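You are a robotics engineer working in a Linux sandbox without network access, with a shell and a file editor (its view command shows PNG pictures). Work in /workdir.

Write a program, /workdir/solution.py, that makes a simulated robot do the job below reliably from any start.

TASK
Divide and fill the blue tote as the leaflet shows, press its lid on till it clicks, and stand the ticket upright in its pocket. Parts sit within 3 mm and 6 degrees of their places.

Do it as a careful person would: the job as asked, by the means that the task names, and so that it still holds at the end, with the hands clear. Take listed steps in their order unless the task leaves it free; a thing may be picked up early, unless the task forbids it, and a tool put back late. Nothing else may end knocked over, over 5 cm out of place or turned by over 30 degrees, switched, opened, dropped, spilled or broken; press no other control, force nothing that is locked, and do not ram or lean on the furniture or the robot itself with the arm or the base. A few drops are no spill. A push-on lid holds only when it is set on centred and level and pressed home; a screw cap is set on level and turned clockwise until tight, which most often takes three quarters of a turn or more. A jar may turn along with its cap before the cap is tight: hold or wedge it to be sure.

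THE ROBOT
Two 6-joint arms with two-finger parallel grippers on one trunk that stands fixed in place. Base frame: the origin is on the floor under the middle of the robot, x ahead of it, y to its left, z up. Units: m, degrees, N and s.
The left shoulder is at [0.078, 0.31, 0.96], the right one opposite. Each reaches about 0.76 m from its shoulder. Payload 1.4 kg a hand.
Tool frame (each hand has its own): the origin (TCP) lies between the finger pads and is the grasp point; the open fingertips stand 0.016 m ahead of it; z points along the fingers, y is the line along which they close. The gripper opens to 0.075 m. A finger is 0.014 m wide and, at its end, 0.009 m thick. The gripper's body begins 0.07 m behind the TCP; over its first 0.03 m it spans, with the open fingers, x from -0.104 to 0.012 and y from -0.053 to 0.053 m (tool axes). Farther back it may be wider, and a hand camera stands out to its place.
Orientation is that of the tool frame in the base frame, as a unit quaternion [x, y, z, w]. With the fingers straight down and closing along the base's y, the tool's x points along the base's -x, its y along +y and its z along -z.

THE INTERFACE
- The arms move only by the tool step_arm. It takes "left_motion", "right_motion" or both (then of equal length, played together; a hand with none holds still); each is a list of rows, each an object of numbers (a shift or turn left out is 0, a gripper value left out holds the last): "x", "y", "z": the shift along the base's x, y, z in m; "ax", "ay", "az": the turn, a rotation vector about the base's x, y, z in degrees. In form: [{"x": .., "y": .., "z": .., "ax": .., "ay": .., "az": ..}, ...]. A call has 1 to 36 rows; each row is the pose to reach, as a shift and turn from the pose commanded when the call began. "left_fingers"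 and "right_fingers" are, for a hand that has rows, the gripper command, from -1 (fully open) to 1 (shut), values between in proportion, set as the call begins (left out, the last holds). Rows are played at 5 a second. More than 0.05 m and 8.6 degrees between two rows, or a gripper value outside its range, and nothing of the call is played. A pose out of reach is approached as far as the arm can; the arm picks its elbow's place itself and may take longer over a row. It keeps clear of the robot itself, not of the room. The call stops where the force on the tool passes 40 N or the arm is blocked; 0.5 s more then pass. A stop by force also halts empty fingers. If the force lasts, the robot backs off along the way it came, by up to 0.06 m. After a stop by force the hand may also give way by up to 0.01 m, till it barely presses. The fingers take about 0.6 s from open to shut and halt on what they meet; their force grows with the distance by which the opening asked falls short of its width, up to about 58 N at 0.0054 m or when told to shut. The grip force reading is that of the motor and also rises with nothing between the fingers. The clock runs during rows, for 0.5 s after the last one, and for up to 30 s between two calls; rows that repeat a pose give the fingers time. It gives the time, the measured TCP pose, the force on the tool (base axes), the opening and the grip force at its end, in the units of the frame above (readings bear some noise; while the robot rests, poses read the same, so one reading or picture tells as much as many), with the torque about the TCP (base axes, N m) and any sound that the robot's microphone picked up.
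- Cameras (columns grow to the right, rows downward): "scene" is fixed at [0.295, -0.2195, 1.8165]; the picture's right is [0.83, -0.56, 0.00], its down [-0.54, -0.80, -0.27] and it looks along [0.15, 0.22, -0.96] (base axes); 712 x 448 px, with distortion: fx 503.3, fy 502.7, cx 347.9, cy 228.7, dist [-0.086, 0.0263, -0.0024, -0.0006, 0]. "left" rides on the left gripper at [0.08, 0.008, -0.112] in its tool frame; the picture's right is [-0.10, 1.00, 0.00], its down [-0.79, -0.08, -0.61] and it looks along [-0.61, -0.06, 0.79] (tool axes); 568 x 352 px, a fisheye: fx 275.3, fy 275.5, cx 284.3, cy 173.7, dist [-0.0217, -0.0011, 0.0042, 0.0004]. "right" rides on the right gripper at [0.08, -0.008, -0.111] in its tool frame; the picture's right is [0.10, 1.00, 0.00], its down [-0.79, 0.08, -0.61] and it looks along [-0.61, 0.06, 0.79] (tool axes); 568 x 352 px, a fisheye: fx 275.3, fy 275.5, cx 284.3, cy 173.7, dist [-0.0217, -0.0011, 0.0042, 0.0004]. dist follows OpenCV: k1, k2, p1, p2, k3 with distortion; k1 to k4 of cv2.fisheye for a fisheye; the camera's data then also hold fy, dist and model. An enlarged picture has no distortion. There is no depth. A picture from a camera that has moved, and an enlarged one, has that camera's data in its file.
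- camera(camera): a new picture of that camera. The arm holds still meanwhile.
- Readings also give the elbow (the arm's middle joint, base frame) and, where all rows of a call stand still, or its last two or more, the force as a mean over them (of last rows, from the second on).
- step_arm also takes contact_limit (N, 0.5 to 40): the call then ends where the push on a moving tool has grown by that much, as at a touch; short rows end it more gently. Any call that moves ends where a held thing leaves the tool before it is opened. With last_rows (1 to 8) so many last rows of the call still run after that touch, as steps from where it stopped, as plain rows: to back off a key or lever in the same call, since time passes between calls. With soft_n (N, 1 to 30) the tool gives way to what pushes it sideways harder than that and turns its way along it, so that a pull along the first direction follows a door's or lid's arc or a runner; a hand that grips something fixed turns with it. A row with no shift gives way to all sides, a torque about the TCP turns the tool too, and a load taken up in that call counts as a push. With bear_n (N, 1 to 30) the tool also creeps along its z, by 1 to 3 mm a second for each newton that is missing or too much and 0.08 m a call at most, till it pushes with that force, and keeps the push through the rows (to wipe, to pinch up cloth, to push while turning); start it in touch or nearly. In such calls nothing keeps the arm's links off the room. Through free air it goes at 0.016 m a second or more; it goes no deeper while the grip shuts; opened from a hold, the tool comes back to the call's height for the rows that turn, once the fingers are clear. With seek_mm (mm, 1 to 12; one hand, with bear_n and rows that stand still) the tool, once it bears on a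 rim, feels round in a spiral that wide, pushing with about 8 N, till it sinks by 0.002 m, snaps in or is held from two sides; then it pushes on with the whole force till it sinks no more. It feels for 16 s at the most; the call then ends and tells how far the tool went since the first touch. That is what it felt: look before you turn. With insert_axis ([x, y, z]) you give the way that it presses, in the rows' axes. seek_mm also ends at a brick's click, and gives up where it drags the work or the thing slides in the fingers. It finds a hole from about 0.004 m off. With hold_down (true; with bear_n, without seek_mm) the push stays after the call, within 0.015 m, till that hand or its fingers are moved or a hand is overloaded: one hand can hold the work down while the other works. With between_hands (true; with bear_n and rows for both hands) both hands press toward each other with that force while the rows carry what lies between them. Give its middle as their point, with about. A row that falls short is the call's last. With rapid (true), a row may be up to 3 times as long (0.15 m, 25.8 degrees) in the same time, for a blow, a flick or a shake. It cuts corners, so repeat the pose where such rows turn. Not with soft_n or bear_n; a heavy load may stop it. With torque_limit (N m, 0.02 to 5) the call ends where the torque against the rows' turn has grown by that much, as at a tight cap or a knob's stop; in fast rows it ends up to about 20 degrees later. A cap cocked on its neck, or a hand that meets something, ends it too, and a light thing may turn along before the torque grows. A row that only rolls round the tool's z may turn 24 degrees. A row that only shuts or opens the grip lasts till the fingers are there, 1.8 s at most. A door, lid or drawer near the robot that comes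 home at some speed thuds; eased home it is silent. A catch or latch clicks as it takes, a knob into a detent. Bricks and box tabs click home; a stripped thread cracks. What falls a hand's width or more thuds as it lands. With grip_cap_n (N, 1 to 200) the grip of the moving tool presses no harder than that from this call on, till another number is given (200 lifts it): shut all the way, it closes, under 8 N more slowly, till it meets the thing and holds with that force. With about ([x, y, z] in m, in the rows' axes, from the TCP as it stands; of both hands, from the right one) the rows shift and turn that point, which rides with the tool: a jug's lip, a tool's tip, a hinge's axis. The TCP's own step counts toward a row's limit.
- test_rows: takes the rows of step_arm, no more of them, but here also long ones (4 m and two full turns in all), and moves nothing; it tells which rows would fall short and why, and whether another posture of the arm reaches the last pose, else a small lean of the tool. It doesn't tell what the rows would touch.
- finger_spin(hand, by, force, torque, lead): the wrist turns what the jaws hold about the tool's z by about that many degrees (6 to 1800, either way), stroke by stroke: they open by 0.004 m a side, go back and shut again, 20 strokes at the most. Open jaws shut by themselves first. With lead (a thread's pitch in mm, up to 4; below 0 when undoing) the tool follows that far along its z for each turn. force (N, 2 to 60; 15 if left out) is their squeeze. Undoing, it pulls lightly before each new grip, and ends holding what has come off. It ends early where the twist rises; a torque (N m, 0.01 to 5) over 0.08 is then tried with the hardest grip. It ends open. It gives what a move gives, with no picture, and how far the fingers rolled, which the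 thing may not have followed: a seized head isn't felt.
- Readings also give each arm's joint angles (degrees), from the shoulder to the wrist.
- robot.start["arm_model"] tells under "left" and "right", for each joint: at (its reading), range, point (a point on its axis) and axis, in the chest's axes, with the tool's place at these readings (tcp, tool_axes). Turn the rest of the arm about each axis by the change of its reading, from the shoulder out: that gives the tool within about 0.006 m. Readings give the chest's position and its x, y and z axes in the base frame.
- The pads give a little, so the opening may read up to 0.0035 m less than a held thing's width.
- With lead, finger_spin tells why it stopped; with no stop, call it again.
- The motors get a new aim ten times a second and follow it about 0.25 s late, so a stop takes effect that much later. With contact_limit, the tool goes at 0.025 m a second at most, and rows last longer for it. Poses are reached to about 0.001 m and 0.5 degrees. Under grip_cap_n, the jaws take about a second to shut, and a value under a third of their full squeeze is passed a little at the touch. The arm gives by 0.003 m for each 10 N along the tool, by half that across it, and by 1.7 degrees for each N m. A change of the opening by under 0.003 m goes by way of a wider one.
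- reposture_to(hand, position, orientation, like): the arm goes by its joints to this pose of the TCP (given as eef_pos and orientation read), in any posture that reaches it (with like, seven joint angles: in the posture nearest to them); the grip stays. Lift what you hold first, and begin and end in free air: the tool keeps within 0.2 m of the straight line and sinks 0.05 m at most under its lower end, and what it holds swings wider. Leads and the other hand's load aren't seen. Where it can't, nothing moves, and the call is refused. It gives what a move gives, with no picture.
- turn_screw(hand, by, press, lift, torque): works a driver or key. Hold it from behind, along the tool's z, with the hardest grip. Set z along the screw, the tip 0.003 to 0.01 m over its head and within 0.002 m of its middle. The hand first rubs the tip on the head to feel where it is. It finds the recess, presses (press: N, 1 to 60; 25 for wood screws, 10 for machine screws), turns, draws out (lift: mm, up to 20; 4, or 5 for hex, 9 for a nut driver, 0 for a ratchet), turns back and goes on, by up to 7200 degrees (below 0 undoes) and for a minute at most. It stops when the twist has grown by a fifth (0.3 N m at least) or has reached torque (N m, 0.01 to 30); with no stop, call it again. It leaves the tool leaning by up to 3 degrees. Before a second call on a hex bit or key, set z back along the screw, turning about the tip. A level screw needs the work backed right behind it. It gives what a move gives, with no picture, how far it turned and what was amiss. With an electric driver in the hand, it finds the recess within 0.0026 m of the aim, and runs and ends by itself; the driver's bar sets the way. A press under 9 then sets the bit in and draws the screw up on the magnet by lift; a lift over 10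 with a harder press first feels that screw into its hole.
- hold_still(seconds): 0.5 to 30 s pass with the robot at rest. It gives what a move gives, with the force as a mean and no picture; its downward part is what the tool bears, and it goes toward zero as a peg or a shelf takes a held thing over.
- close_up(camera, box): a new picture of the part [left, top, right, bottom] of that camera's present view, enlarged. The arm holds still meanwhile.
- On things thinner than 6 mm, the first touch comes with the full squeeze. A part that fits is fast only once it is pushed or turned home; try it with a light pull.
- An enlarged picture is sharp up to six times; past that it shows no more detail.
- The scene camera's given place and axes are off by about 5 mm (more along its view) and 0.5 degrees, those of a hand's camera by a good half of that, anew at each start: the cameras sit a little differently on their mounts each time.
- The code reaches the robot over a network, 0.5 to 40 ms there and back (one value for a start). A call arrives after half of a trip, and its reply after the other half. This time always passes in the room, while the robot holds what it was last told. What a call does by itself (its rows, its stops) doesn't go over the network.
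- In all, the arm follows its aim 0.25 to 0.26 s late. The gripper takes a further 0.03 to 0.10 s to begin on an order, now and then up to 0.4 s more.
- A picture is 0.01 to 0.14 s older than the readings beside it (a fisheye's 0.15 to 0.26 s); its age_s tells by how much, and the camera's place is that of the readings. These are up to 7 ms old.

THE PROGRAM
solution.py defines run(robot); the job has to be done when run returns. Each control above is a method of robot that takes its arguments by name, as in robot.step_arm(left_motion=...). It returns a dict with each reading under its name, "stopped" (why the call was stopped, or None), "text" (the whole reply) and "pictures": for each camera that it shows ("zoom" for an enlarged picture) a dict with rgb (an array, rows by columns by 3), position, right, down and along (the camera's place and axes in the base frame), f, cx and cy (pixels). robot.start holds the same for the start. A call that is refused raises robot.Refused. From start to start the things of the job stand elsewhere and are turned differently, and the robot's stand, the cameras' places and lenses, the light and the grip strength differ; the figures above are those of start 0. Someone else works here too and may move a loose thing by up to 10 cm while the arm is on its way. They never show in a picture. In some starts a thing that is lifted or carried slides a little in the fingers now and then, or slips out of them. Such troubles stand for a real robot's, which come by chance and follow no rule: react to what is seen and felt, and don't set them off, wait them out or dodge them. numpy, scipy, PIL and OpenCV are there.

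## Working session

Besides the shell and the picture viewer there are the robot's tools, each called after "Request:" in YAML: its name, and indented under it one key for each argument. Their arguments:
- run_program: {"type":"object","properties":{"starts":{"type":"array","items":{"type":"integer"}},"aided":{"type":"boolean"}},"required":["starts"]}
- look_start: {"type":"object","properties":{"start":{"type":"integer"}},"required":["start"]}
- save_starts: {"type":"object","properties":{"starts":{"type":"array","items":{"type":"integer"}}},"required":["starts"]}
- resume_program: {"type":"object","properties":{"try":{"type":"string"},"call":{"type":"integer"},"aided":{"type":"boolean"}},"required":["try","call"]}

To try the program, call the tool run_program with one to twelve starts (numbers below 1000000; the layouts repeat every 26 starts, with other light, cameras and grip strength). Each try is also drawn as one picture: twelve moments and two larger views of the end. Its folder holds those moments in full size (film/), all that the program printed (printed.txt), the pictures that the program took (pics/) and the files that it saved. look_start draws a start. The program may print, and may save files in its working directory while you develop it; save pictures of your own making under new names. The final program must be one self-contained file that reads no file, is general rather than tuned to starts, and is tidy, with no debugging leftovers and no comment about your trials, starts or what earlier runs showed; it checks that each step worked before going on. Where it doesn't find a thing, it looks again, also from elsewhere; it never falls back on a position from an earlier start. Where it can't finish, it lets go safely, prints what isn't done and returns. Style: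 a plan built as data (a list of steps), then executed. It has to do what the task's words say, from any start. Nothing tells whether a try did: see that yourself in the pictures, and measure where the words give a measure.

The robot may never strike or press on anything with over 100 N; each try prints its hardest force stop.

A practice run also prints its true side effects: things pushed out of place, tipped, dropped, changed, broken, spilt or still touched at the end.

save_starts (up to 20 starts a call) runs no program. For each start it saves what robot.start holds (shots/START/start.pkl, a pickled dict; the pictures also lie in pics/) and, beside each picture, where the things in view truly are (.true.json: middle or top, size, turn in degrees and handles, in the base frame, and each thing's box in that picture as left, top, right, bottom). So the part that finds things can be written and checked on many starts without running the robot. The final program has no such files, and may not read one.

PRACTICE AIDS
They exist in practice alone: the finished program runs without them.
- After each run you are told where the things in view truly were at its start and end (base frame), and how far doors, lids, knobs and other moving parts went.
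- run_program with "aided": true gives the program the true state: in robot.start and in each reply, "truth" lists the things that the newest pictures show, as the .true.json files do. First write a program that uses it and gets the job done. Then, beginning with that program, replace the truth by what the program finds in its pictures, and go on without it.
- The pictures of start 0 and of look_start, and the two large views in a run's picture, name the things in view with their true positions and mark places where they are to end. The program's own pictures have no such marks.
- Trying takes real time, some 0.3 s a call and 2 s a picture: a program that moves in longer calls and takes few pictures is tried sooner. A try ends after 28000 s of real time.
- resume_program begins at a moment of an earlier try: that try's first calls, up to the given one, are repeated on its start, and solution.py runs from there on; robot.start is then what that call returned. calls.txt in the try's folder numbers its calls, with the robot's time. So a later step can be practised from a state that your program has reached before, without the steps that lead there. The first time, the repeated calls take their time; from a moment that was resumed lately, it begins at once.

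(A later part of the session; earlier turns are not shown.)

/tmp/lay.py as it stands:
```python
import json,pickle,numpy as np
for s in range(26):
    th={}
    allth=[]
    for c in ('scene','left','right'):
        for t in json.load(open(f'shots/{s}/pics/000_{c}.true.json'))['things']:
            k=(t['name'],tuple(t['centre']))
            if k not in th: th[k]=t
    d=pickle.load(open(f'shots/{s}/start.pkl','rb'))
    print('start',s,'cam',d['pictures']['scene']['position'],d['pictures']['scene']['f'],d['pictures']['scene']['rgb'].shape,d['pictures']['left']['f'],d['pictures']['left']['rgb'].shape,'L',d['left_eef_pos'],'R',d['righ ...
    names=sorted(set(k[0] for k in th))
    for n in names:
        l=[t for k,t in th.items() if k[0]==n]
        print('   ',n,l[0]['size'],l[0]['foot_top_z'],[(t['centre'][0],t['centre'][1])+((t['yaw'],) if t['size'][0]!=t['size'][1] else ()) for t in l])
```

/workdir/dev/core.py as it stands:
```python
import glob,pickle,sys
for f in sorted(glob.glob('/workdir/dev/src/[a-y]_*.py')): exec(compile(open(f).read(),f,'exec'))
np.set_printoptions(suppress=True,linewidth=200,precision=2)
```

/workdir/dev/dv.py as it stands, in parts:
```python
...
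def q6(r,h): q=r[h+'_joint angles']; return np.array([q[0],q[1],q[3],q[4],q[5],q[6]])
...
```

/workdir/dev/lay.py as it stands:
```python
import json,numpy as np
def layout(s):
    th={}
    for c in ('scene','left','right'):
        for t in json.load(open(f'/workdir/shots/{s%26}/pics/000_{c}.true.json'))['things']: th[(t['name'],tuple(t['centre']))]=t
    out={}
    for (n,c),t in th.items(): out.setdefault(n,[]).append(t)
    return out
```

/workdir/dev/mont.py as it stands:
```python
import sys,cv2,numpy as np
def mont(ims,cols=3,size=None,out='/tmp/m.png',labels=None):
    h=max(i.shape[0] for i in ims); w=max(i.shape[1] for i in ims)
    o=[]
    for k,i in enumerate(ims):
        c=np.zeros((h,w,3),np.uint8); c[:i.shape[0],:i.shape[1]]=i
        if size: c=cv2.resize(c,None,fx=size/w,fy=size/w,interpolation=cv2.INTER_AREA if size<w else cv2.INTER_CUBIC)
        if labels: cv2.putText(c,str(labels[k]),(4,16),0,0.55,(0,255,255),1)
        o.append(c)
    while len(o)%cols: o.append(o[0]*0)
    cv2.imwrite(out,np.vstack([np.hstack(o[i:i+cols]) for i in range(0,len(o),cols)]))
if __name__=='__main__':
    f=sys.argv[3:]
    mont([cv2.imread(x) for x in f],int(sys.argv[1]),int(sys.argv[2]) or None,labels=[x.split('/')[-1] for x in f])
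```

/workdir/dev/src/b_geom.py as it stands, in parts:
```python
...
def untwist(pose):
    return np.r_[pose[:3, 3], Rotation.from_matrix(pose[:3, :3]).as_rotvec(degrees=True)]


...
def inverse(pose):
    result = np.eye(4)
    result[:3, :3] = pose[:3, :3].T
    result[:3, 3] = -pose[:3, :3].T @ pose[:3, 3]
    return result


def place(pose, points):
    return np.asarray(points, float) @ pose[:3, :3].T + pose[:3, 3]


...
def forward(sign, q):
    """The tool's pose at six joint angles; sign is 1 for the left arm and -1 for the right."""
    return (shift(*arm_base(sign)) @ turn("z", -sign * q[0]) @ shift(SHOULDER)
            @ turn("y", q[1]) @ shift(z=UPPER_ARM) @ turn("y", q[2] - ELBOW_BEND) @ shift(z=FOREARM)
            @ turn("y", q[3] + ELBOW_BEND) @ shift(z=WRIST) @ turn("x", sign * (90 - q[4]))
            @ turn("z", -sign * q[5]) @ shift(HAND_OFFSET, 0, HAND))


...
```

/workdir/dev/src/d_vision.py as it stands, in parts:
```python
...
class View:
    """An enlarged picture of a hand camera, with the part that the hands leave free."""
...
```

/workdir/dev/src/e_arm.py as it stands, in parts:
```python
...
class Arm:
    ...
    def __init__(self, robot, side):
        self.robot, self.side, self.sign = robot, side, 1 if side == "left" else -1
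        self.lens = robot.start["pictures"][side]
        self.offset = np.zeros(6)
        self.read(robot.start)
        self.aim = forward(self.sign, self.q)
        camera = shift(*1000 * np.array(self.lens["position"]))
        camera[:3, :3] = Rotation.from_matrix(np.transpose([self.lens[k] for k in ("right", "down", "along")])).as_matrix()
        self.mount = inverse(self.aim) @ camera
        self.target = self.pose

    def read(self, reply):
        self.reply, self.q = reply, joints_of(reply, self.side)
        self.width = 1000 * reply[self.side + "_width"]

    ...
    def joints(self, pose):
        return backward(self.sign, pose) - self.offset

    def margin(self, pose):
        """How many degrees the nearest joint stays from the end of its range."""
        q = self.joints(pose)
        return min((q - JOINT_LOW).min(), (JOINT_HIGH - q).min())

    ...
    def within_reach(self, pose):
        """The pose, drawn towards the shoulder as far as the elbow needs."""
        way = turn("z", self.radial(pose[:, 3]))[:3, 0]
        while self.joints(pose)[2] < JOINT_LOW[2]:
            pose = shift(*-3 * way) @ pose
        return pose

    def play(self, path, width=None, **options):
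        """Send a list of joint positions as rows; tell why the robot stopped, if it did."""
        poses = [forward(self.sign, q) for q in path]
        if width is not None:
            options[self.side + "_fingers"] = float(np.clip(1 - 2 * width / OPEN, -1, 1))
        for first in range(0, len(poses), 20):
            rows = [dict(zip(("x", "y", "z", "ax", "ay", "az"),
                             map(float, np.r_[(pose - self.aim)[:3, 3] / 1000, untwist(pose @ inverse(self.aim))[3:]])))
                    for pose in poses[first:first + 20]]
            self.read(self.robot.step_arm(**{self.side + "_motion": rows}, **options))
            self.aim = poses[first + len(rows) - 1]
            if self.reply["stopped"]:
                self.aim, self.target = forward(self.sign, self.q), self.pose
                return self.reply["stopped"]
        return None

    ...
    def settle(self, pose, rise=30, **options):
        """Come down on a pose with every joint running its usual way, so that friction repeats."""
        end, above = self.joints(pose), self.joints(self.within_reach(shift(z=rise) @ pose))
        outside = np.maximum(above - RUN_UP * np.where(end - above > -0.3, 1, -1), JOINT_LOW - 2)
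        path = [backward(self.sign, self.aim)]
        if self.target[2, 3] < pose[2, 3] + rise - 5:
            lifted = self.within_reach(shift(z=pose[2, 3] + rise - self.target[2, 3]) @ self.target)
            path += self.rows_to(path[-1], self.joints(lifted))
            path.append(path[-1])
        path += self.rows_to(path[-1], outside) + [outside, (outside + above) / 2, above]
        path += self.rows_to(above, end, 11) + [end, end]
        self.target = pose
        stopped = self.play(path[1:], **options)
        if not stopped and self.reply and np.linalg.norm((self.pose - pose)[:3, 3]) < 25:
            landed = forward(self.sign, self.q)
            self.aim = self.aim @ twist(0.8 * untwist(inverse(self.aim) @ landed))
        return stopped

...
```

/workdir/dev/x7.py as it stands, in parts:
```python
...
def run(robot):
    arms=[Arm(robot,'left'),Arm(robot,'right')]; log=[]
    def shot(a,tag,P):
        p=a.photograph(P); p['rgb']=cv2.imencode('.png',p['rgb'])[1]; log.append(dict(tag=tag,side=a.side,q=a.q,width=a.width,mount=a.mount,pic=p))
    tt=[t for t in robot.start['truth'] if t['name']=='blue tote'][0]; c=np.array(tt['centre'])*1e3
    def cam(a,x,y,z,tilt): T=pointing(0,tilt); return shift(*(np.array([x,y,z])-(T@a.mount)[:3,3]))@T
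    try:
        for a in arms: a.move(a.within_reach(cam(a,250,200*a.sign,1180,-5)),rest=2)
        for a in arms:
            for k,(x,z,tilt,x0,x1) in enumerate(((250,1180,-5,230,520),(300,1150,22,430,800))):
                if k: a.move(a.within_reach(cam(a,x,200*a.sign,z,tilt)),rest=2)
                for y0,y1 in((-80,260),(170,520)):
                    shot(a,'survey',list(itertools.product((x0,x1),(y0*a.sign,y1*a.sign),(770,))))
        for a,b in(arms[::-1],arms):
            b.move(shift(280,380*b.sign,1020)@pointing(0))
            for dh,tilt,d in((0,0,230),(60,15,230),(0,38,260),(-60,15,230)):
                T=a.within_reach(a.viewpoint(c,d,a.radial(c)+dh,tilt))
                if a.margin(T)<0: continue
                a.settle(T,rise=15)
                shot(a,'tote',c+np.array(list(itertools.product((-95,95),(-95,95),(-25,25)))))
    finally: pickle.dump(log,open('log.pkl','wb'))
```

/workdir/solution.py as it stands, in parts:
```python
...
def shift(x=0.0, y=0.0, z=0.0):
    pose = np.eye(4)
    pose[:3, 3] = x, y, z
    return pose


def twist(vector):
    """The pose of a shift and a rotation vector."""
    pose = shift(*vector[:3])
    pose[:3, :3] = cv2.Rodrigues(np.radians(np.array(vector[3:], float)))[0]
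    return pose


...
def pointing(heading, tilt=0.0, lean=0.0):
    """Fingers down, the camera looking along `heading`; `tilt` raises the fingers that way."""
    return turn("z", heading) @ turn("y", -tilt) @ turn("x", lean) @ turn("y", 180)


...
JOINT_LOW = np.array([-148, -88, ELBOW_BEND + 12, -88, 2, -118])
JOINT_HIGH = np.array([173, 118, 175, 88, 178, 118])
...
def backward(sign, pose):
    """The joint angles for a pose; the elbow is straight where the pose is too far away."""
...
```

View /tmp/m.png

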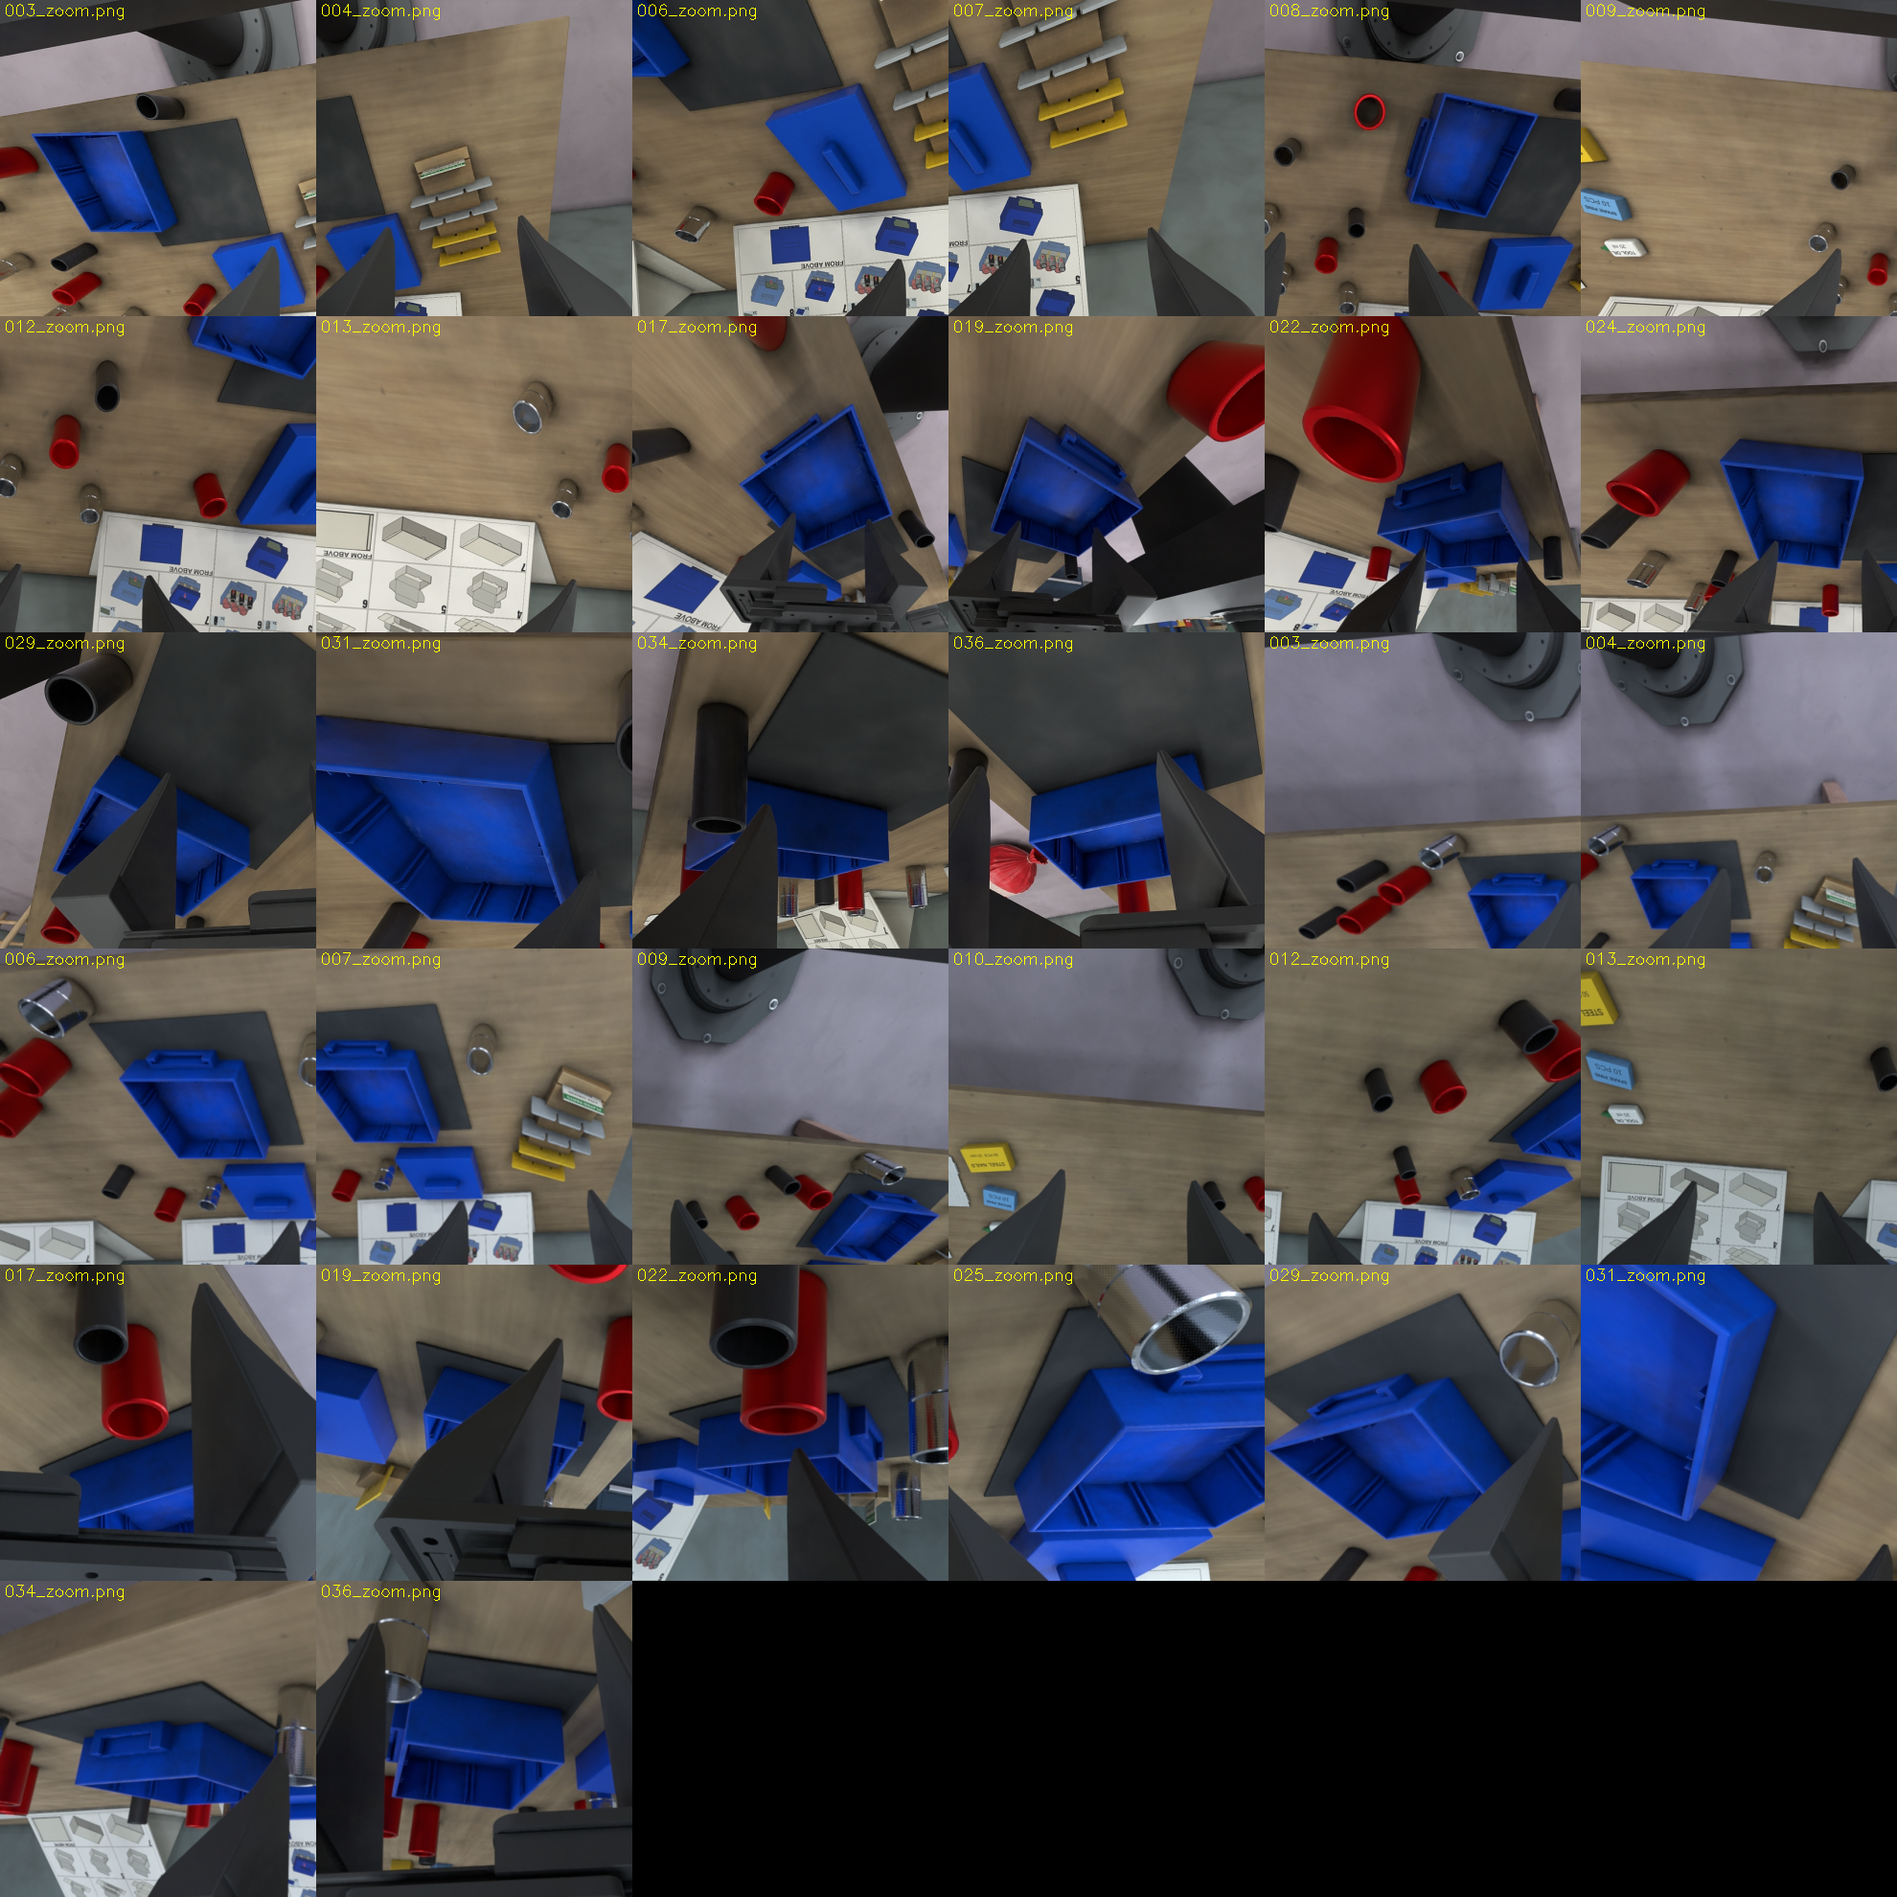

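```bash
cd /workdir/dev; cat >> dv.py <<'E'
class RecArm:
    def __init__(s,side,mount): s.side=side; s.sign=1 if side=='left' else -1; s.mount=mount; s.offset=np.zeros(6)
    def eye_at(s,q): return forward(s.sign,q+s.offset)@s.mount
    @property
    def pose(s): return forward(s.sign,s.q+s.offset)
def recviews(run):
    log=pickle.load(open(f'/workdir/runs/{run}/log.pkl','rb')); A={}; V=[]
    for r in log:
        a=A.setdefault(r['side'],RecArm(r['side'],r['mount'])); a.q=r['q']; a.width=r['width']; p=dict(r['pic']); p['rgb']=cv2.imdecode(p['rgb'],1)
        v=View(p,a,[a]); v.raw=p['rgb']; v.tag=r['tag']; v.rec=r; V.append(v)
    return A,V
E
python3 - <<'E'
from dv import *
for s in(13,23):
    A,V=recviews('012_start%d'%s); c=np.array(layout(s)['blue tote'][0]['centre'])*1e3
    for v in V: print(v.tag,v.arm.side,v.q,forward(v.arm.sign,v.q)[:3,3],place(inverse(v.eye),c),v.focal,v.centre)
E
grep -i -m3 -n "stop\|short\|clear" ../runs/012_start13/calls.txt | cut -c1-300; sed -n 27,30p ../runs/012_start13/calls.txt | cut -c1-200
```

```text
survey left [-3.  11.7 83.1 87.4 89.7 -3.2] [ 328.53  315.7  1019.68] [-327.14 -150.85  348.63] 436.6 [601.8 499.6]
survey left [-3.  11.7 83.1 87.4 89.7 -3.2] [ 328.53  315.7  1019.68] [-327.14 -150.85  348.63] 448.7 [243.7 466.7]
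survey left [-2.8  9.4 83.4 63.4 88.4 -2.8] [ 426.53  315.47 1030.85] [-347.92 -273.11  174.58] 426.8 [588.4 520.7]
survey left [-2.8  9.4 83.4 63.4 88.4 -2.8] [ 426.53  315.47 1030.85] [-347.92 -273.11  174.58] 428.4 [244.4 484.7]
survey right [25.1 15.1 78.8 87.5 89.3 25. ] [ 314.68 -157.65 1019.38] [ 144.33 -154.72  343.12] 466.7 [156.7 476.7]
survey right [25.1 15.1 78.8 87.5 89.3 25. ] [ 314.68 -157.65 1019.38] [ 144.33 -154.72  343.12] 416.6 [574.3 499.8]
survey right [23.9 13.  78.8 65.8 99.5 21.7] [ 411.44 -156.44 1031.41] [ 163.75 -279.5   174.51] 456.5 [155.5 503. ]
survey right [23.9 13.  78.8 65.8 99.5 21.7] [ 411.44 -156.44 1031.41] [ 163.75 -279.5   174.51] 416.6 [574.3 525.7]
tote right [53.1 40.2 85.  50.8 89.7  2.8] [296.22  19.7  826.93] [-22.66 -64.26 167.08] 261.2 [360.  386.2]
tote right [ 48.7  29.1 104.   37.5  73.9 -60.7] [308.67  -3.81 822.52] [ 12.92 -54.96 164.78] 269.0 [198.7 401.2]
tote right [ 53.7  -1.5 150.   -9.8  90.4  -0.8] [249.19 -45.46 836.63] [-21.48 -66.36 205.2 ] 343.0 [377.  460.2]
tote right [ 58.   28.4  98.5  43.3 106.3  63.1] [278.7   34.12 848.74] [-46.55 -62.35 202.58] 315.7 [435.2 444.4]
tote left [ 38.1  24.5 110.9  41.5  88.4 -14.7] [311.33 111.42 825.68] [-73.33  30.   247.87] 485.4 [427.9 316.2]
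tote left [ 42.2  11.4 130.   25.9 102.6  48.2] [282.1  103.69 820.91] [-117.57  -42.18  179.02] 443.0 [610.6 481. ]
tote left [ 20.  -20.  164.4  -0.1  68.5 -26.3] [258.02 182.75 829.06] [-71.73 -26.96 332.17] 702.1 [420.6 400.5]
tote left [ 29.6  16.1 118.7  43.1  71.6 -83.2] [327.07 136.35 838.06] [ 46.08  12.63 296.51] 609.6 [213.3 320.2]
survey left [-18.1  10.   84.2  87.1  89.7 -18.3] [ 309.52  395.37 1022.83] [-196.23   -1.22  463.22] 523.8 [692.8 504.6]
survey left [-18.1  10.   84.2  87.1  89.7 -18.3] [ 309.52  395.37 1022.83] [-196.23   -1.22  463.22] 459.7 [376.9 470.8]
survey left [-17.5   7.1  85.4  64.   81.9 -16.1] [ 403.31  396.56 1033.97] [-218.45 -189.72  349.6 ] 479.8 [651.2 537.2]
survey left [-17.5   7.1  85.4  64.   81.9 -16.1] [ 403.31  396.56 1033.97] [-218.45 -189.72  349.6 ] 450.2 [378.6 498.1]
survey right [-3.3 10.5 83.7 87.4 90.1 -3.3] [ 325.03 -318.14 1022.81] [477.02  12.16 468.53] 440.5 [-36.6 500.9]
survey right [-3.3 10.5 83.7 87.4 90.1 -3.3] [ 325.03 -318.14 1022.81] [477.02  12.16 468.53] 453.4 [320.6 467.8]
survey right [-3.2  8.2 84.2 63.3 88.7 -3.3] [ 422.64 -319.07 1033.91] [ 499.72 -170.57  350.48] 431.9 [-24.8 522.9]
survey right [-3.2  8.2 84.2 63.3 88.7 -3.3] [ 422.64 -319.07 1033.91] [ 499.72 -170.57  350.48] 433.3 [314.6 485.9]
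tote right [ 35.5  37.9  86.8  52.   88.6 -12.6] [379.27 -79.23 835.87] [ 64.35 151.77 368.32] 785.5 [156.5 121.6]
tote right [ 32.1  42.4  79.3  53.6  71.9 -75.8] [433.25 -53.5  831.97] [-141.     40.29  333.93] 646.2 [601.5 233.9]
tote right [ 34.6  29.2 111.6  -1.7  80.7 -10.6] [439.18 -15.66 829.05] [ 82.53 -28.84 326.97] 671.2 [118.8 405.5]
tote right [ 39.9  37.6  89.2  40.8 103.6  50.3] [399.39 -23.63 826.59] [210.45 -17.78 222.48] 631.6 [-218.6  405.2]
tote left [ -9.8  44.9  76.3  55.7  86.9 -25.9] [472.05 381.8  828.78] [-183.81   17.22  245.49] 543.9 [662.7 328.5]
tote left [ -8.   29.1 104.7  29.8  99.5  34.3] [455.44 358.21 821.97] [-162.88  -99.01   94.47] 489.6 [675.  551.1]
tote left [-27.4  11.9 139.1  -3.1  61.5 -36.2] [386.53 406.11 817.09] [-179.04  -14.47  317.86] 579.9 [655.8 367.3]
tote left [-16.8  40.4  84.9  56.2  71.  -93.3] [467.32 410.5  823.  ] [-17.17  74.56 362.23] 784.5 [308.3 155.4]
27 40.5 s step_arm
28 40.5 s close_up
29 44.9 s step_arm
30 44.9 s close_up
```

```bash
cd /workdir/dev; python3 - <<'E'
from dv import *
A,V=recviews('012_start13'); print(untwist(A['left'].mount))
d=pickle.load(open('/workdir/shots/13/start.pkl','rb')); p=d['pictures']['left']; print({k:v for k,v in p.items() if k!='rgb'}); print(d['left_eef_pos'],forward(1,q6(d,'left')))
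E
```

```text
[  78.3     7.34 -110.62  -28.5   -31.3    91.81]
{'position': array([0.2 , 0.45, 1.07]), 'right': array([0.09, 1.  , 0.01]), 'down': array([ 0.79, -0.08,  0.61]), 'along': array([ 0.6 , -0.05, -0.8 ]), 'f': 275.3, 'cx': 284.3, 'cy': 173.7, 'fy': 275.5, 'dist': array([-0.02, -0.  ,  0.  ,  0.  ]), 'model': 'fisheye', 'age_s': 0.194}
[0.2741, 0.4425, 0.9629] [[ -1.    -0.01  -0.01 273.62]
 [ -0.01   1.     0.01 442.27]
 [  0.01   0.01  -1.   962.85]
 [  0.     0.     0.     1.  ]]
```

```bash
cd /workdir/dev; python3 - <<'E'
s=open('src/e_arm.py').read()
s=s.replace("""        self.mount = inverse(self.aim) @ camera
""","""        tool = shift(*1000 * np.array(robot.start[side + "_eef_pos"]))
        tool[:3, :3] = Rotation.from_quat(robot.start[side + "_orientation"]).as_matrix()
        self.mount = inverse(tool) @ camera
""")
s=s.replace("""            if self.reply["stopped"]:
                self.aim, self.target = forward(self.sign, self.q), self.pose
                return self.reply["stopped"]
""","""            if self.reply["stopped"] or "commanded pose now" in self.reply["text"]:
                self.aim, self.target = forward(self.sign, self.q), self.pose
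                return self.reply["stopped"] or "fell short"
""")
s=s.replace("""        while self.joints(pose)[2] < JOINT_LOW[2]:
            pose = shift(*-3 * way) @ pose
        return pose""","""        for _ in range(100):
            q = self.joints(pose)
            if q[2] < JOINT_LOW[2]:
                pose = shift(*-3 * way) @ pose
            elif q[3] > JOINT_HIGH[3] - 2:
                pose = shift(*-2 * way[:2], -2) @ pose
        return pose""")
s=s.replace("if not stopped and self.reply and np.linalg.norm","if not stopped and np.linalg.norm")
open('src/e_arm.py','w').write(s)
s=open('x7.py').read()
s=s.replace("cam(a,250,200*a.sign,1180,-5)","cam(a,240,200*a.sign,1125,2)").replace("((250,1180,-5,230,520),(300,1150,22,430,800))","((240,1125,2,230,520),(270,1190,22,430,800))").replace("((0,0,230),(60,15,230),(0,38,260),(-60,15,230))","((0,0,290),(60,15,290),(0,38,320),(-60,15,290))")
s=s.replace("if a.margin(T)<0: continue","if a.margin(T)<0 or T[2,3]<850: print('skip',a.side,dh,tilt,T[:3,3],a.joints(T)); continue").replace("a.settle(T,rise=15)","print(a.settle(T,rise=15),np.round((a.pose-T)[:3,3],1),end=' ')")
open('x7.py','w').write(s)
E
cat src/[a-e]_*.py x7.py > ../solution.py; python3 - <<'E'
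from core import *
for x,z,t in((240,1125,2),(270,1190,22)):
    T=pointing(0,t); T=shift(*(np.array([x,200,z])-(T@twist([79.9,7.7,-111.5,0,0,0]))[:3,3]))@T; print(T[:3,3],backward(1,T))
E
```

```text
[ 323.74  192.3  1016.36] [19.6  10.78 84.21 83.12 90.67 19.59]
[ 385.85  192.3  1116.55] [19.45 14.96 54.74 89.45 97.16 18.13]
```

Request:
run_program:
  starts: [13,23,0,5,10,1]
  aided: true

```text
start 13: the program ran to its end; ended at 46 s after 30 calls; force stops 0; side effects: none; picture: runs/013_start13/film.png
truly, at the start (base frame, m): blue tote middle [0.301, -0.013, 0.765], turned -6.0 degrees; long divider middle [0.384, 0.306, 0.765], turned -81.0 degrees; short divider middle [0.459, 0.318, 0.765], turned -81.0 degrees; long divider middle [0.421, 0.312, 0.765], turned -81.0 degrees; short divider middle [0.496, 0.324, 0.765], turned -81.0 degrees; blacked spacer tube middle [0.224, 0.111, 0.77], turned -120.0 degrees; blacked spacer tube middle [0.309, -0.242, 0.77], turned 35.0 degrees; blacked spacer tube middle [0.403, -0.145, 0.77], turned -39.0 degrees; grooved chrome ferrule middle [0.52, -0.267, 0.77], turned -168.0 degrees; grooved chrome ferrule middle [0.408, -0.283, 0.77], turned -117.0 degrees; grooved chrome ferrule middle [0.555, -0.148, 0.77], turned -88.0 degrees; anodised grip sleeve middle [0.465, -0.187, 0.77], turned 145.0 degrees; anodised grip sleeve middle [0.255, -0.142, 0.77], turned 24.0 degrees; anodised grip sleeve middle [0.52, 0.028, 0.77], turned -114.0 degrees; batch ticket middle [0.346, 0.3, 0.768], turned -81.0 degrees; tote lid middle [0.491, 0.158, 0.767], turned 7.0 degrees
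truly, at the end (base frame, m): blue tote middle [0.301, -0.013, 0.765], turned -6.0 degrees; long divider middle [0.384, 0.306, 0.765], turned -81.0 degrees; short divider middle [0.459, 0.318, 0.765], turned -81.0 degrees; long divider middle [0.421, 0.312, 0.765], turned -81.0 degrees; short divider middle [0.496, 0.324, 0.765], turned -81.0 degrees; blacked spacer tube middle [0.224, 0.111, 0.77], turned -120.0 degrees; blacked spacer tube middle [0.309, -0.242, 0.77], turned 35.0 degrees; blacked spacer tube middle [0.403, -0.145, 0.77], turned -39.0 degrees; grooved chrome ferrule middle [0.52, -0.267, 0.77], turned -168.0 degrees; grooved chrome ferrule middle [0.408, -0.283, 0.77], turned -117.0 degrees; grooved chrome ferrule middle [0.555, -0.148, 0.77], turned -88.0 degrees; anodised grip sleeve middle [0.465, -0.187, 0.77], turned 145.0 degrees; anodised grip sleeve middle [0.255, -0.142, 0.77], turned 24.0 degrees; anodised grip sleeve middle [0.52, 0.028, 0.77], turned -114.0 degrees; batch ticket middle [0.346, 0.3, 0.768], turned -81.0 degrees; tote lid middle [0.491, 0.158, 0.767], turned 7.0 degrees
None [-0.1 -0.8  0.2] None [ 2.1  1.4 -2.2] None [-2.6 -1.  -1.5] None [-0.4 -0.2  1.7] None [1.5 0.5 3.5] None [-1.2 -0.6 -1.8] None [ 2.1 -1.1  2.6] None [-0.8  2.   2.5]

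start 23: the program ran to its end; ended at 48 s after 30 calls; force stops 0; side effects: none; picture: runs/013_start23/film.png
truly, at the start (base frame, m): blue tote middle [0.487, 0.178, 0.765], turned -93.0 degrees; long divider middle [0.535, 0.452, 0.765], turned -115.0 degrees; short divider middle [0.604, 0.42, 0.765], turned -115.0 degrees; long divider middle [0.569, 0.436, 0.765], turned -115.0 degrees; short divider middle [0.638, 0.404, 0.765], turned -115.0 degrees; blacked spacer tube middle [0.603, -0.044, 0.77], turned 33.0 degrees; blacked spacer tube middle [0.405, -0.039, 0.77], turned 72.0 degrees; blacked spacer tube middle [0.484, -0.157, 0.77], turned 114.0 degrees; grooved chrome ferrule middle [0.64, 0.103, 0.77], turned 5.0 degrees; grooved chrome ferrule middle [0.372, 0.099, 0.77], turned -21.0 degrees; grooved chrome ferrule middle [0.431, 0.339, 0.77], turned -139.0 degrees; anodised grip sleeve middle [0.668, 0.005, 0.77], turned -12.0 degrees; anodised grip sleeve middle [0.422, 0.016, 0.77], turned 70.0 degrees; anodised grip sleeve middle [0.472, -0.079, 0.77], turned 25.0 degrees; batch ticket middle [0.5, 0.468, 0.768], turned -115.0 degrees; tote lid middle [0.662, 0.21, 0.767], turned -92.0 degrees
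truly, at the end (base frame, m): blue tote middle [0.487, 0.178, 0.765], turned -93.0 degrees; long divider middle [0.535, 0.452, 0.765], turned -115.0 degrees; short divider middle [0.604, 0.42, 0.765], turned -115.0 degrees; long divider middle [0.569, 0.436, 0.765], turned -115.0 degrees; short divider middle [0.638, 0.404, 0.765], turned -115.0 degrees; blacked spacer tube middle [0.603, -0.044, 0.77], turned 33.0 degrees; blacked spacer tube middle [0.405, -0.039, 0.77], turned 72.0 degrees; blacked spacer tube middle [0.484, -0.157, 0.77], turned 114.0 degrees; grooved chrome ferrule middle [0.64, 0.103, 0.77], turned 5.0 degrees; grooved chrome ferrule middle [0.372, 0.099, 0.77], turned -21.0 degrees; grooved chrome ferrule middle [0.431, 0.339, 0.77], turned -139.0 degrees; anodised grip sleeve middle [0.668, 0.005, 0.77], turned -12.0 degrees; anodised grip sleeve middle [0.422, 0.016, 0.77], turned 70.0 degrees; anodised grip sleeve middle [0.472, -0.079, 0.77], turned 25.0 degrees; batch ticket middle [0.5, 0.468, 0.768], turned -115.0 degrees; tote lid middle [0.662, 0.21, 0.767], turned -92.0 degrees
None [ 1.4 -1.9  3.8] None [ 0.2 -3.3  1.4] None [ 1.5  3.  -0.5] None [-2.3  1.   2. ] None [-0.7  1.2  2.2] None [ 1.6 -0.5 -6.3] None [1.1 0.2 3.9] None [-1.2 -0.1 -1.8]

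start 0: the program ran to its end; ended at 46 s after 30 calls; force stops 0; side effects: none; picture: runs/013_start0/film.png
truly, at the start (base frame, m): blue tote middle [0.452, -0.001, 0.765], turned 16.0 degrees; long divider middle [0.475, 0.221, 0.765], turned -76.0 degrees; short divider middle [0.549, 0.238, 0.765], turned -76.0 degrees; long divider middle [0.512, 0.23, 0.765], turned -76.0 degrees; short divider middle [0.586, 0.247, 0.765], turned -76.0 degrees; blacked spacer tube middle [0.526, 0.116, 0.77], turned -104.0 degrees; blacked spacer tube middle [0.527, -0.427, 0.77], turned 141.0 degrees; blacked spacer tube middle [0.522, -0.165, 0.77], turned -121.0 degrees; grooved chrome ferrule middle [0.469, -0.13, 0.77], turned -27.0 degrees; grooved chrome ferrule middle [0.469, -0.22, 0.77], turned 127.0 degrees; grooved chrome ferrule middle [0.589, -0.254, 0.77], turned -9.0 degrees; anodised grip sleeve middle [0.596, -0.377, 0.77], turned 52.0 degrees; anodised grip sleeve middle [0.396, 0.128, 0.77], turned 105.0 degrees; anodised grip sleeve middle [0.445, -0.35, 0.77], turned 115.0 degrees; batch ticket middle [0.439, 0.212, 0.768], turned -76.0 degrees; tote lid middle [0.653, -0.009, 0.767], turned -92.0 degrees
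truly, at the end (base frame, m): blue tote middle [0.452, -0.001, 0.765], turned 16.0 degrees; long divider middle [0.475, 0.221, 0.765], turned -76.0 degrees; short divider middle [0.549, 0.238, 0.765], turned -76.0 degrees; long divider middle [0.512, 0.23, 0.765], turned -76.0 degrees; short divider middle [0.586, 0.247, 0.765], turned -76.0 degrees; blacked spacer tube middle [0.526, 0.116, 0.77], turned -104.0 degrees; blacked spacer tube middle [0.527, -0.427, 0.77], turned 141.0 degrees; blacked spacer tube middle [0.522, -0.165, 0.77], turned -121.0 degrees; grooved chrome ferrule middle [0.469, -0.13, 0.77], turned -27.0 degrees; grooved chrome ferrule middle [0.469, -0.22, 0.77], turned 127.0 degrees; grooved chrome ferrule middle [0.589, -0.254, 0.77], turned -9.0 degrees; anodised grip sleeve middle [0.596, -0.377, 0.77], turned 52.0 degrees; anodised grip sleeve middle [0.396, 0.128, 0.77], turned 105.0 degrees; anodised grip sleeve middle [0.445, -0.35, 0.77], turned 115.0 degrees; batch ticket middle [0.439, 0.212, 0.768], turned -76.0 degrees; tote lid middle [0.653, -0.009, 0.767], turned -92.0 degrees
None [ 0.3 -0.5  7.5] None [ 0.3 -1.  -9.1] None [1.9 1.2 5.8] None [-2.   0.8 -0.6] None [1.6 1.  3.5] None [-1.4  0.5 -8.6] None [ 1.5 -1.4  7.8] None [-0.5 -0.7 -2.6]

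start 5: the program ran to its end; ended at 46 s after 30 calls; force stops 0; side effects: none; picture: runs/013_start5/film.png
truly, at the start (base frame, m): blue tote middle [0.427, 0.14, 0.765], turned -90.0 degrees; long divider middle [0.42, 0.392, 0.765], turned -103.0 degrees; short divider middle [0.494, 0.375, 0.765], turned -103.0 degrees; long divider middle [0.457, 0.383, 0.765], turned -103.0 degrees; short divider middle [0.531, 0.366, 0.765], turned -103.0 degrees; blacked spacer tube middle [0.465, -0.029, 0.77], turned -138.0 degrees; blacked spacer tube middle [0.322, 0.177, 0.77], turned -14.0 degrees; blacked spacer tube middle [0.596, -0.111, 0.77], turned 9.0 degrees; grooved chrome ferrule middle [0.397, -0.028, 0.77], turned -66.0 degrees; grooved chrome ferrule middle [0.568, -0.005, 0.77], turned 139.0 degrees; grooved chrome ferrule middle [0.478, -0.108, 0.77], turned 40.0 degrees; anodised grip sleeve middle [0.517, -0.199, 0.77], turned -158.0 degrees; anodised grip sleeve middle [0.342, 0.264, 0.77], turned -28.0 degrees; anodised grip sleeve middle [0.41, -0.129, 0.77], turned 166.0 degrees; batch ticket middle [0.383, 0.4, 0.768], turned -103.0 degrees; tote lid middle [0.593, 0.116, 0.767], turned -102.0 degrees
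truly, at the end (base frame, m): blue tote middle [0.427, 0.14, 0.765], turned -90.0 degrees; long divider middle [0.42, 0.392, 0.765], turned -103.0 degrees; short divider middle [0.494, 0.375, 0.765], turned -103.0 degrees; long divider middle [0.457, 0.383, 0.765], turned -103.0 degrees; short divider middle [0.531, 0.366, 0.765], turned -103.0 degrees; blacked spacer tube middle [0.465, -0.029, 0.77], turned -138.0 degrees; blacked spacer tube middle [0.322, 0.177, 0.77], turned -14.0 degrees; blacked spacer tube middle [0.596, -0.111, 0.77], turned 9.0 degrees; grooved chrome ferrule middle [0.397, -0.028, 0.77], turned -66.0 degrees; grooved chrome ferrule middle [0.568, -0.005, 0.77], turned 139.0 degrees; grooved chrome ferrule middle [0.478, -0.108, 0.77], turned 40.0 degrees; anodised grip sleeve middle [0.517, -0.199, 0.77], turned -158.0 degrees; anodised grip sleeve middle [0.342, 0.264, 0.77], turned -28.0 degrees; anodised grip sleeve middle [0.41, -0.129, 0.77], turned 166.0 degrees; batch ticket middle [0.383, 0.4, 0.768], turned -103.0 degrees; tote lid middle [0.593, 0.116, 0.767], turned -102.0 degrees
None [ 1.  -2.7  4.7] None [-0.2 -2.5  0.4] None [1.2 4.  2.1] None [-1.2 -0.2 -2.1] None [0.3 0.9 1.5] None [ 0.1 -0.9 -3.8] None [-0.9  0.5  1.6] None [1.8 0.8 0.2]

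start 10: the program ran to its end; ended at 46 s after 30 calls; force stops 0; side effects: none; picture: runs/013_start10/film.png
truly, at the start (base frame, m): blue tote middle [0.477, 0.09, 0.765], turned -90.0 degrees; long divider middle [0.528, 0.347, 0.765], turned -106.0 degrees; short divider middle [0.601, 0.326, 0.765], turned -106.0 degrees; long divider middle [0.565, 0.336, 0.765], turned -106.0 degrees; short divider middle [0.638, 0.316, 0.765], turned -106.0 degrees; blacked spacer tube middle [0.584, -0.142, 0.77], turned -69.0 degrees; blacked spacer tube middle [0.377, 0.013, 0.77], turned -47.0 degrees; blacked spacer tube middle [0.492, -0.185, 0.77], turned 158.0 degrees; grooved chrome ferrule middle [0.511, -0.112, 0.77], turned 67.0 degrees; grooved chrome ferrule middle [0.396, -0.046, 0.77], turned -8.0 degrees; grooved chrome ferrule middle [0.628, -0.022, 0.77], turned -80.0 degrees; anodised grip sleeve middle [0.76, -0.183, 0.77], turned 106.0 degrees; anodised grip sleeve middle [0.635, -0.264, 0.77], turned -23.0 degrees; anodised grip sleeve middle [0.479, -0.273, 0.77], turned -80.0 degrees; batch ticket middle [0.491, 0.357, 0.768], turned -106.0 degrees; tote lid middle [0.642, 0.138, 0.767], turned 79.0 degrees
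truly, at the end (base frame, m): blue tote middle [0.477, 0.09, 0.765], turned -90.0 degrees; long divider middle [0.528, 0.347, 0.765], turned -106.0 degrees; short divider middle [0.601, 0.326, 0.765], turned -106.0 degrees; long divider middle [0.565, 0.336, 0.765], turned -106.0 degrees; short divider middle [0.638, 0.316, 0.765], turned -106.0 degrees; blacked spacer tube middle [0.584, -0.142, 0.77], turned -69.0 degrees; blacked spacer tube middle [0.377, 0.013, 0.77], turned -47.0 degrees; blacked spacer tube middle [0.492, -0.185, 0.77], turned 158.0 degrees; grooved chrome ferrule middle [0.511, -0.112, 0.77], turned 67.0 degrees; grooved chrome ferrule middle [0.396, -0.046, 0.77], turned -8.0 degrees; grooved chrome ferrule middle [0.628, -0.022, 0.77], turned -80.0 degrees; anodised grip sleeve middle [0.76, -0.183, 0.77], turned 106.0 degrees; anodised grip sleeve middle [0.635, -0.264, 0.77], turned -23.0 degrees; anodised grip sleeve middle [0.479, -0.273, 0.77], turned -80.0 degrees; batch ticket middle [0.491, 0.357, 0.768], turned -106.0 degrees; tote lid middle [0.642, 0.138, 0.767], turned 79.0 degrees
None [ 1.7 -0.3  4.4] None [-1.  -1.8  1.7] None [1.7 2.3 0.2] None [ 2.2  4.4 -0.3] None [-3.3  3.4  3.6] None [ 2.9 -2.3 -4.9] None [1.2 0.1 4.9] None [0.4 0.9 2.9]

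start 1: the program ran to its end; ended at 46 s after 30 calls; force stops 0; side effects: none; picture: runs/013_start1/film.png
truly, at the start (base frame, m): blue tote middle [0.347, 0.189, 0.765], turned -6.0 degrees; long divider middle [0.355, 0.385, 0.765], turned -123.0 degrees; short divider middle [0.418, 0.344, 0.765], turned -123.0 degrees; long divider middle [0.387, 0.364, 0.765], turned -123.0 degrees; short divider middle [0.45, 0.323, 0.765], turned -123.0 degrees; blacked spacer tube middle [0.406, -0.161, 0.77], turned -32.0 degrees; blacked spacer tube middle [0.525, -0.192, 0.77], turned -96.0 degrees; blacked spacer tube middle [0.581, -0.136, 0.77], turned -21.0 degrees; grooved chrome ferrule middle [0.496, -0.128, 0.77], turned 3.0 degrees; grooved chrome ferrule middle [0.552, 0.047, 0.77], turned -94.0 degrees; grooved chrome ferrule middle [0.591, -0.056, 0.77], turned -174.0 degrees; anodised grip sleeve middle [0.512, -0.033, 0.77], turned -156.0 degrees; anodised grip sleeve middle [0.434, -0.234, 0.77], turned -174.0 degrees; anodised grip sleeve middle [0.509, 0.126, 0.77], turned 89.0 degrees; batch ticket middle [0.323, 0.406, 0.768], turned -123.0 degrees; tote lid middle [0.355, -0.038, 0.767], turned 96.0 degrees
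truly, at the end (base frame, m): blue tote middle [0.347, 0.189, 0.765], turned -6.0 degrees; long divider middle [0.355, 0.385, 0.765], turned -123.0 degrees; short divider middle [0.418, 0.344, 0.765], turned -123.0 degrees; long divider middle [0.387, 0.364, 0.765], turned -123.0 degrees; short divider middle [0.45, 0.323, 0.765], turned -123.0 degrees; blacked spacer tube middle [0.406, -0.161, 0.77], turned -32.0 degrees; blacked spacer tube middle [0.525, -0.192, 0.77], turned -96.0 degrees; blacked spacer tube middle [0.581, -0.136, 0.77], turned -21.0 degrees; grooved chrome ferrule middle [0.496, -0.128, 0.77], turned 3.0 degrees; grooved chrome ferrule middle [0.552, 0.047, 0.77], turned -94.0 degrees; grooved chrome ferrule middle [0.591, -0.056, 0.77], turned -174.0 degrees; anodised grip sleeve middle [0.512, -0.033, 0.77], turned -156.0 degrees; anodised grip sleeve middle [0.434, -0.234, 0.77], turned -174.0 degrees; anodised grip sleeve middle [0.509, 0.126, 0.77], turned 89.0 degrees; batch ticket middle [0.323, 0.406, 0.768], turned -123.0 degrees; tote lid middle [0.355, -0.038, 0.767], turned 96.0 degrees
None [ 0.5 -2.8  3.8] None [ 2.9 -0.2  6. ] None [-0.9  2.3 -1.9] None [-2.2 -1.2 -2.7] None [ 0.2  0.7 -0.6] None [-0.7 -0.6 -1.7] None [ 18.  -22.6  42.1] None [ 18.9 -21.9  44.5]
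```

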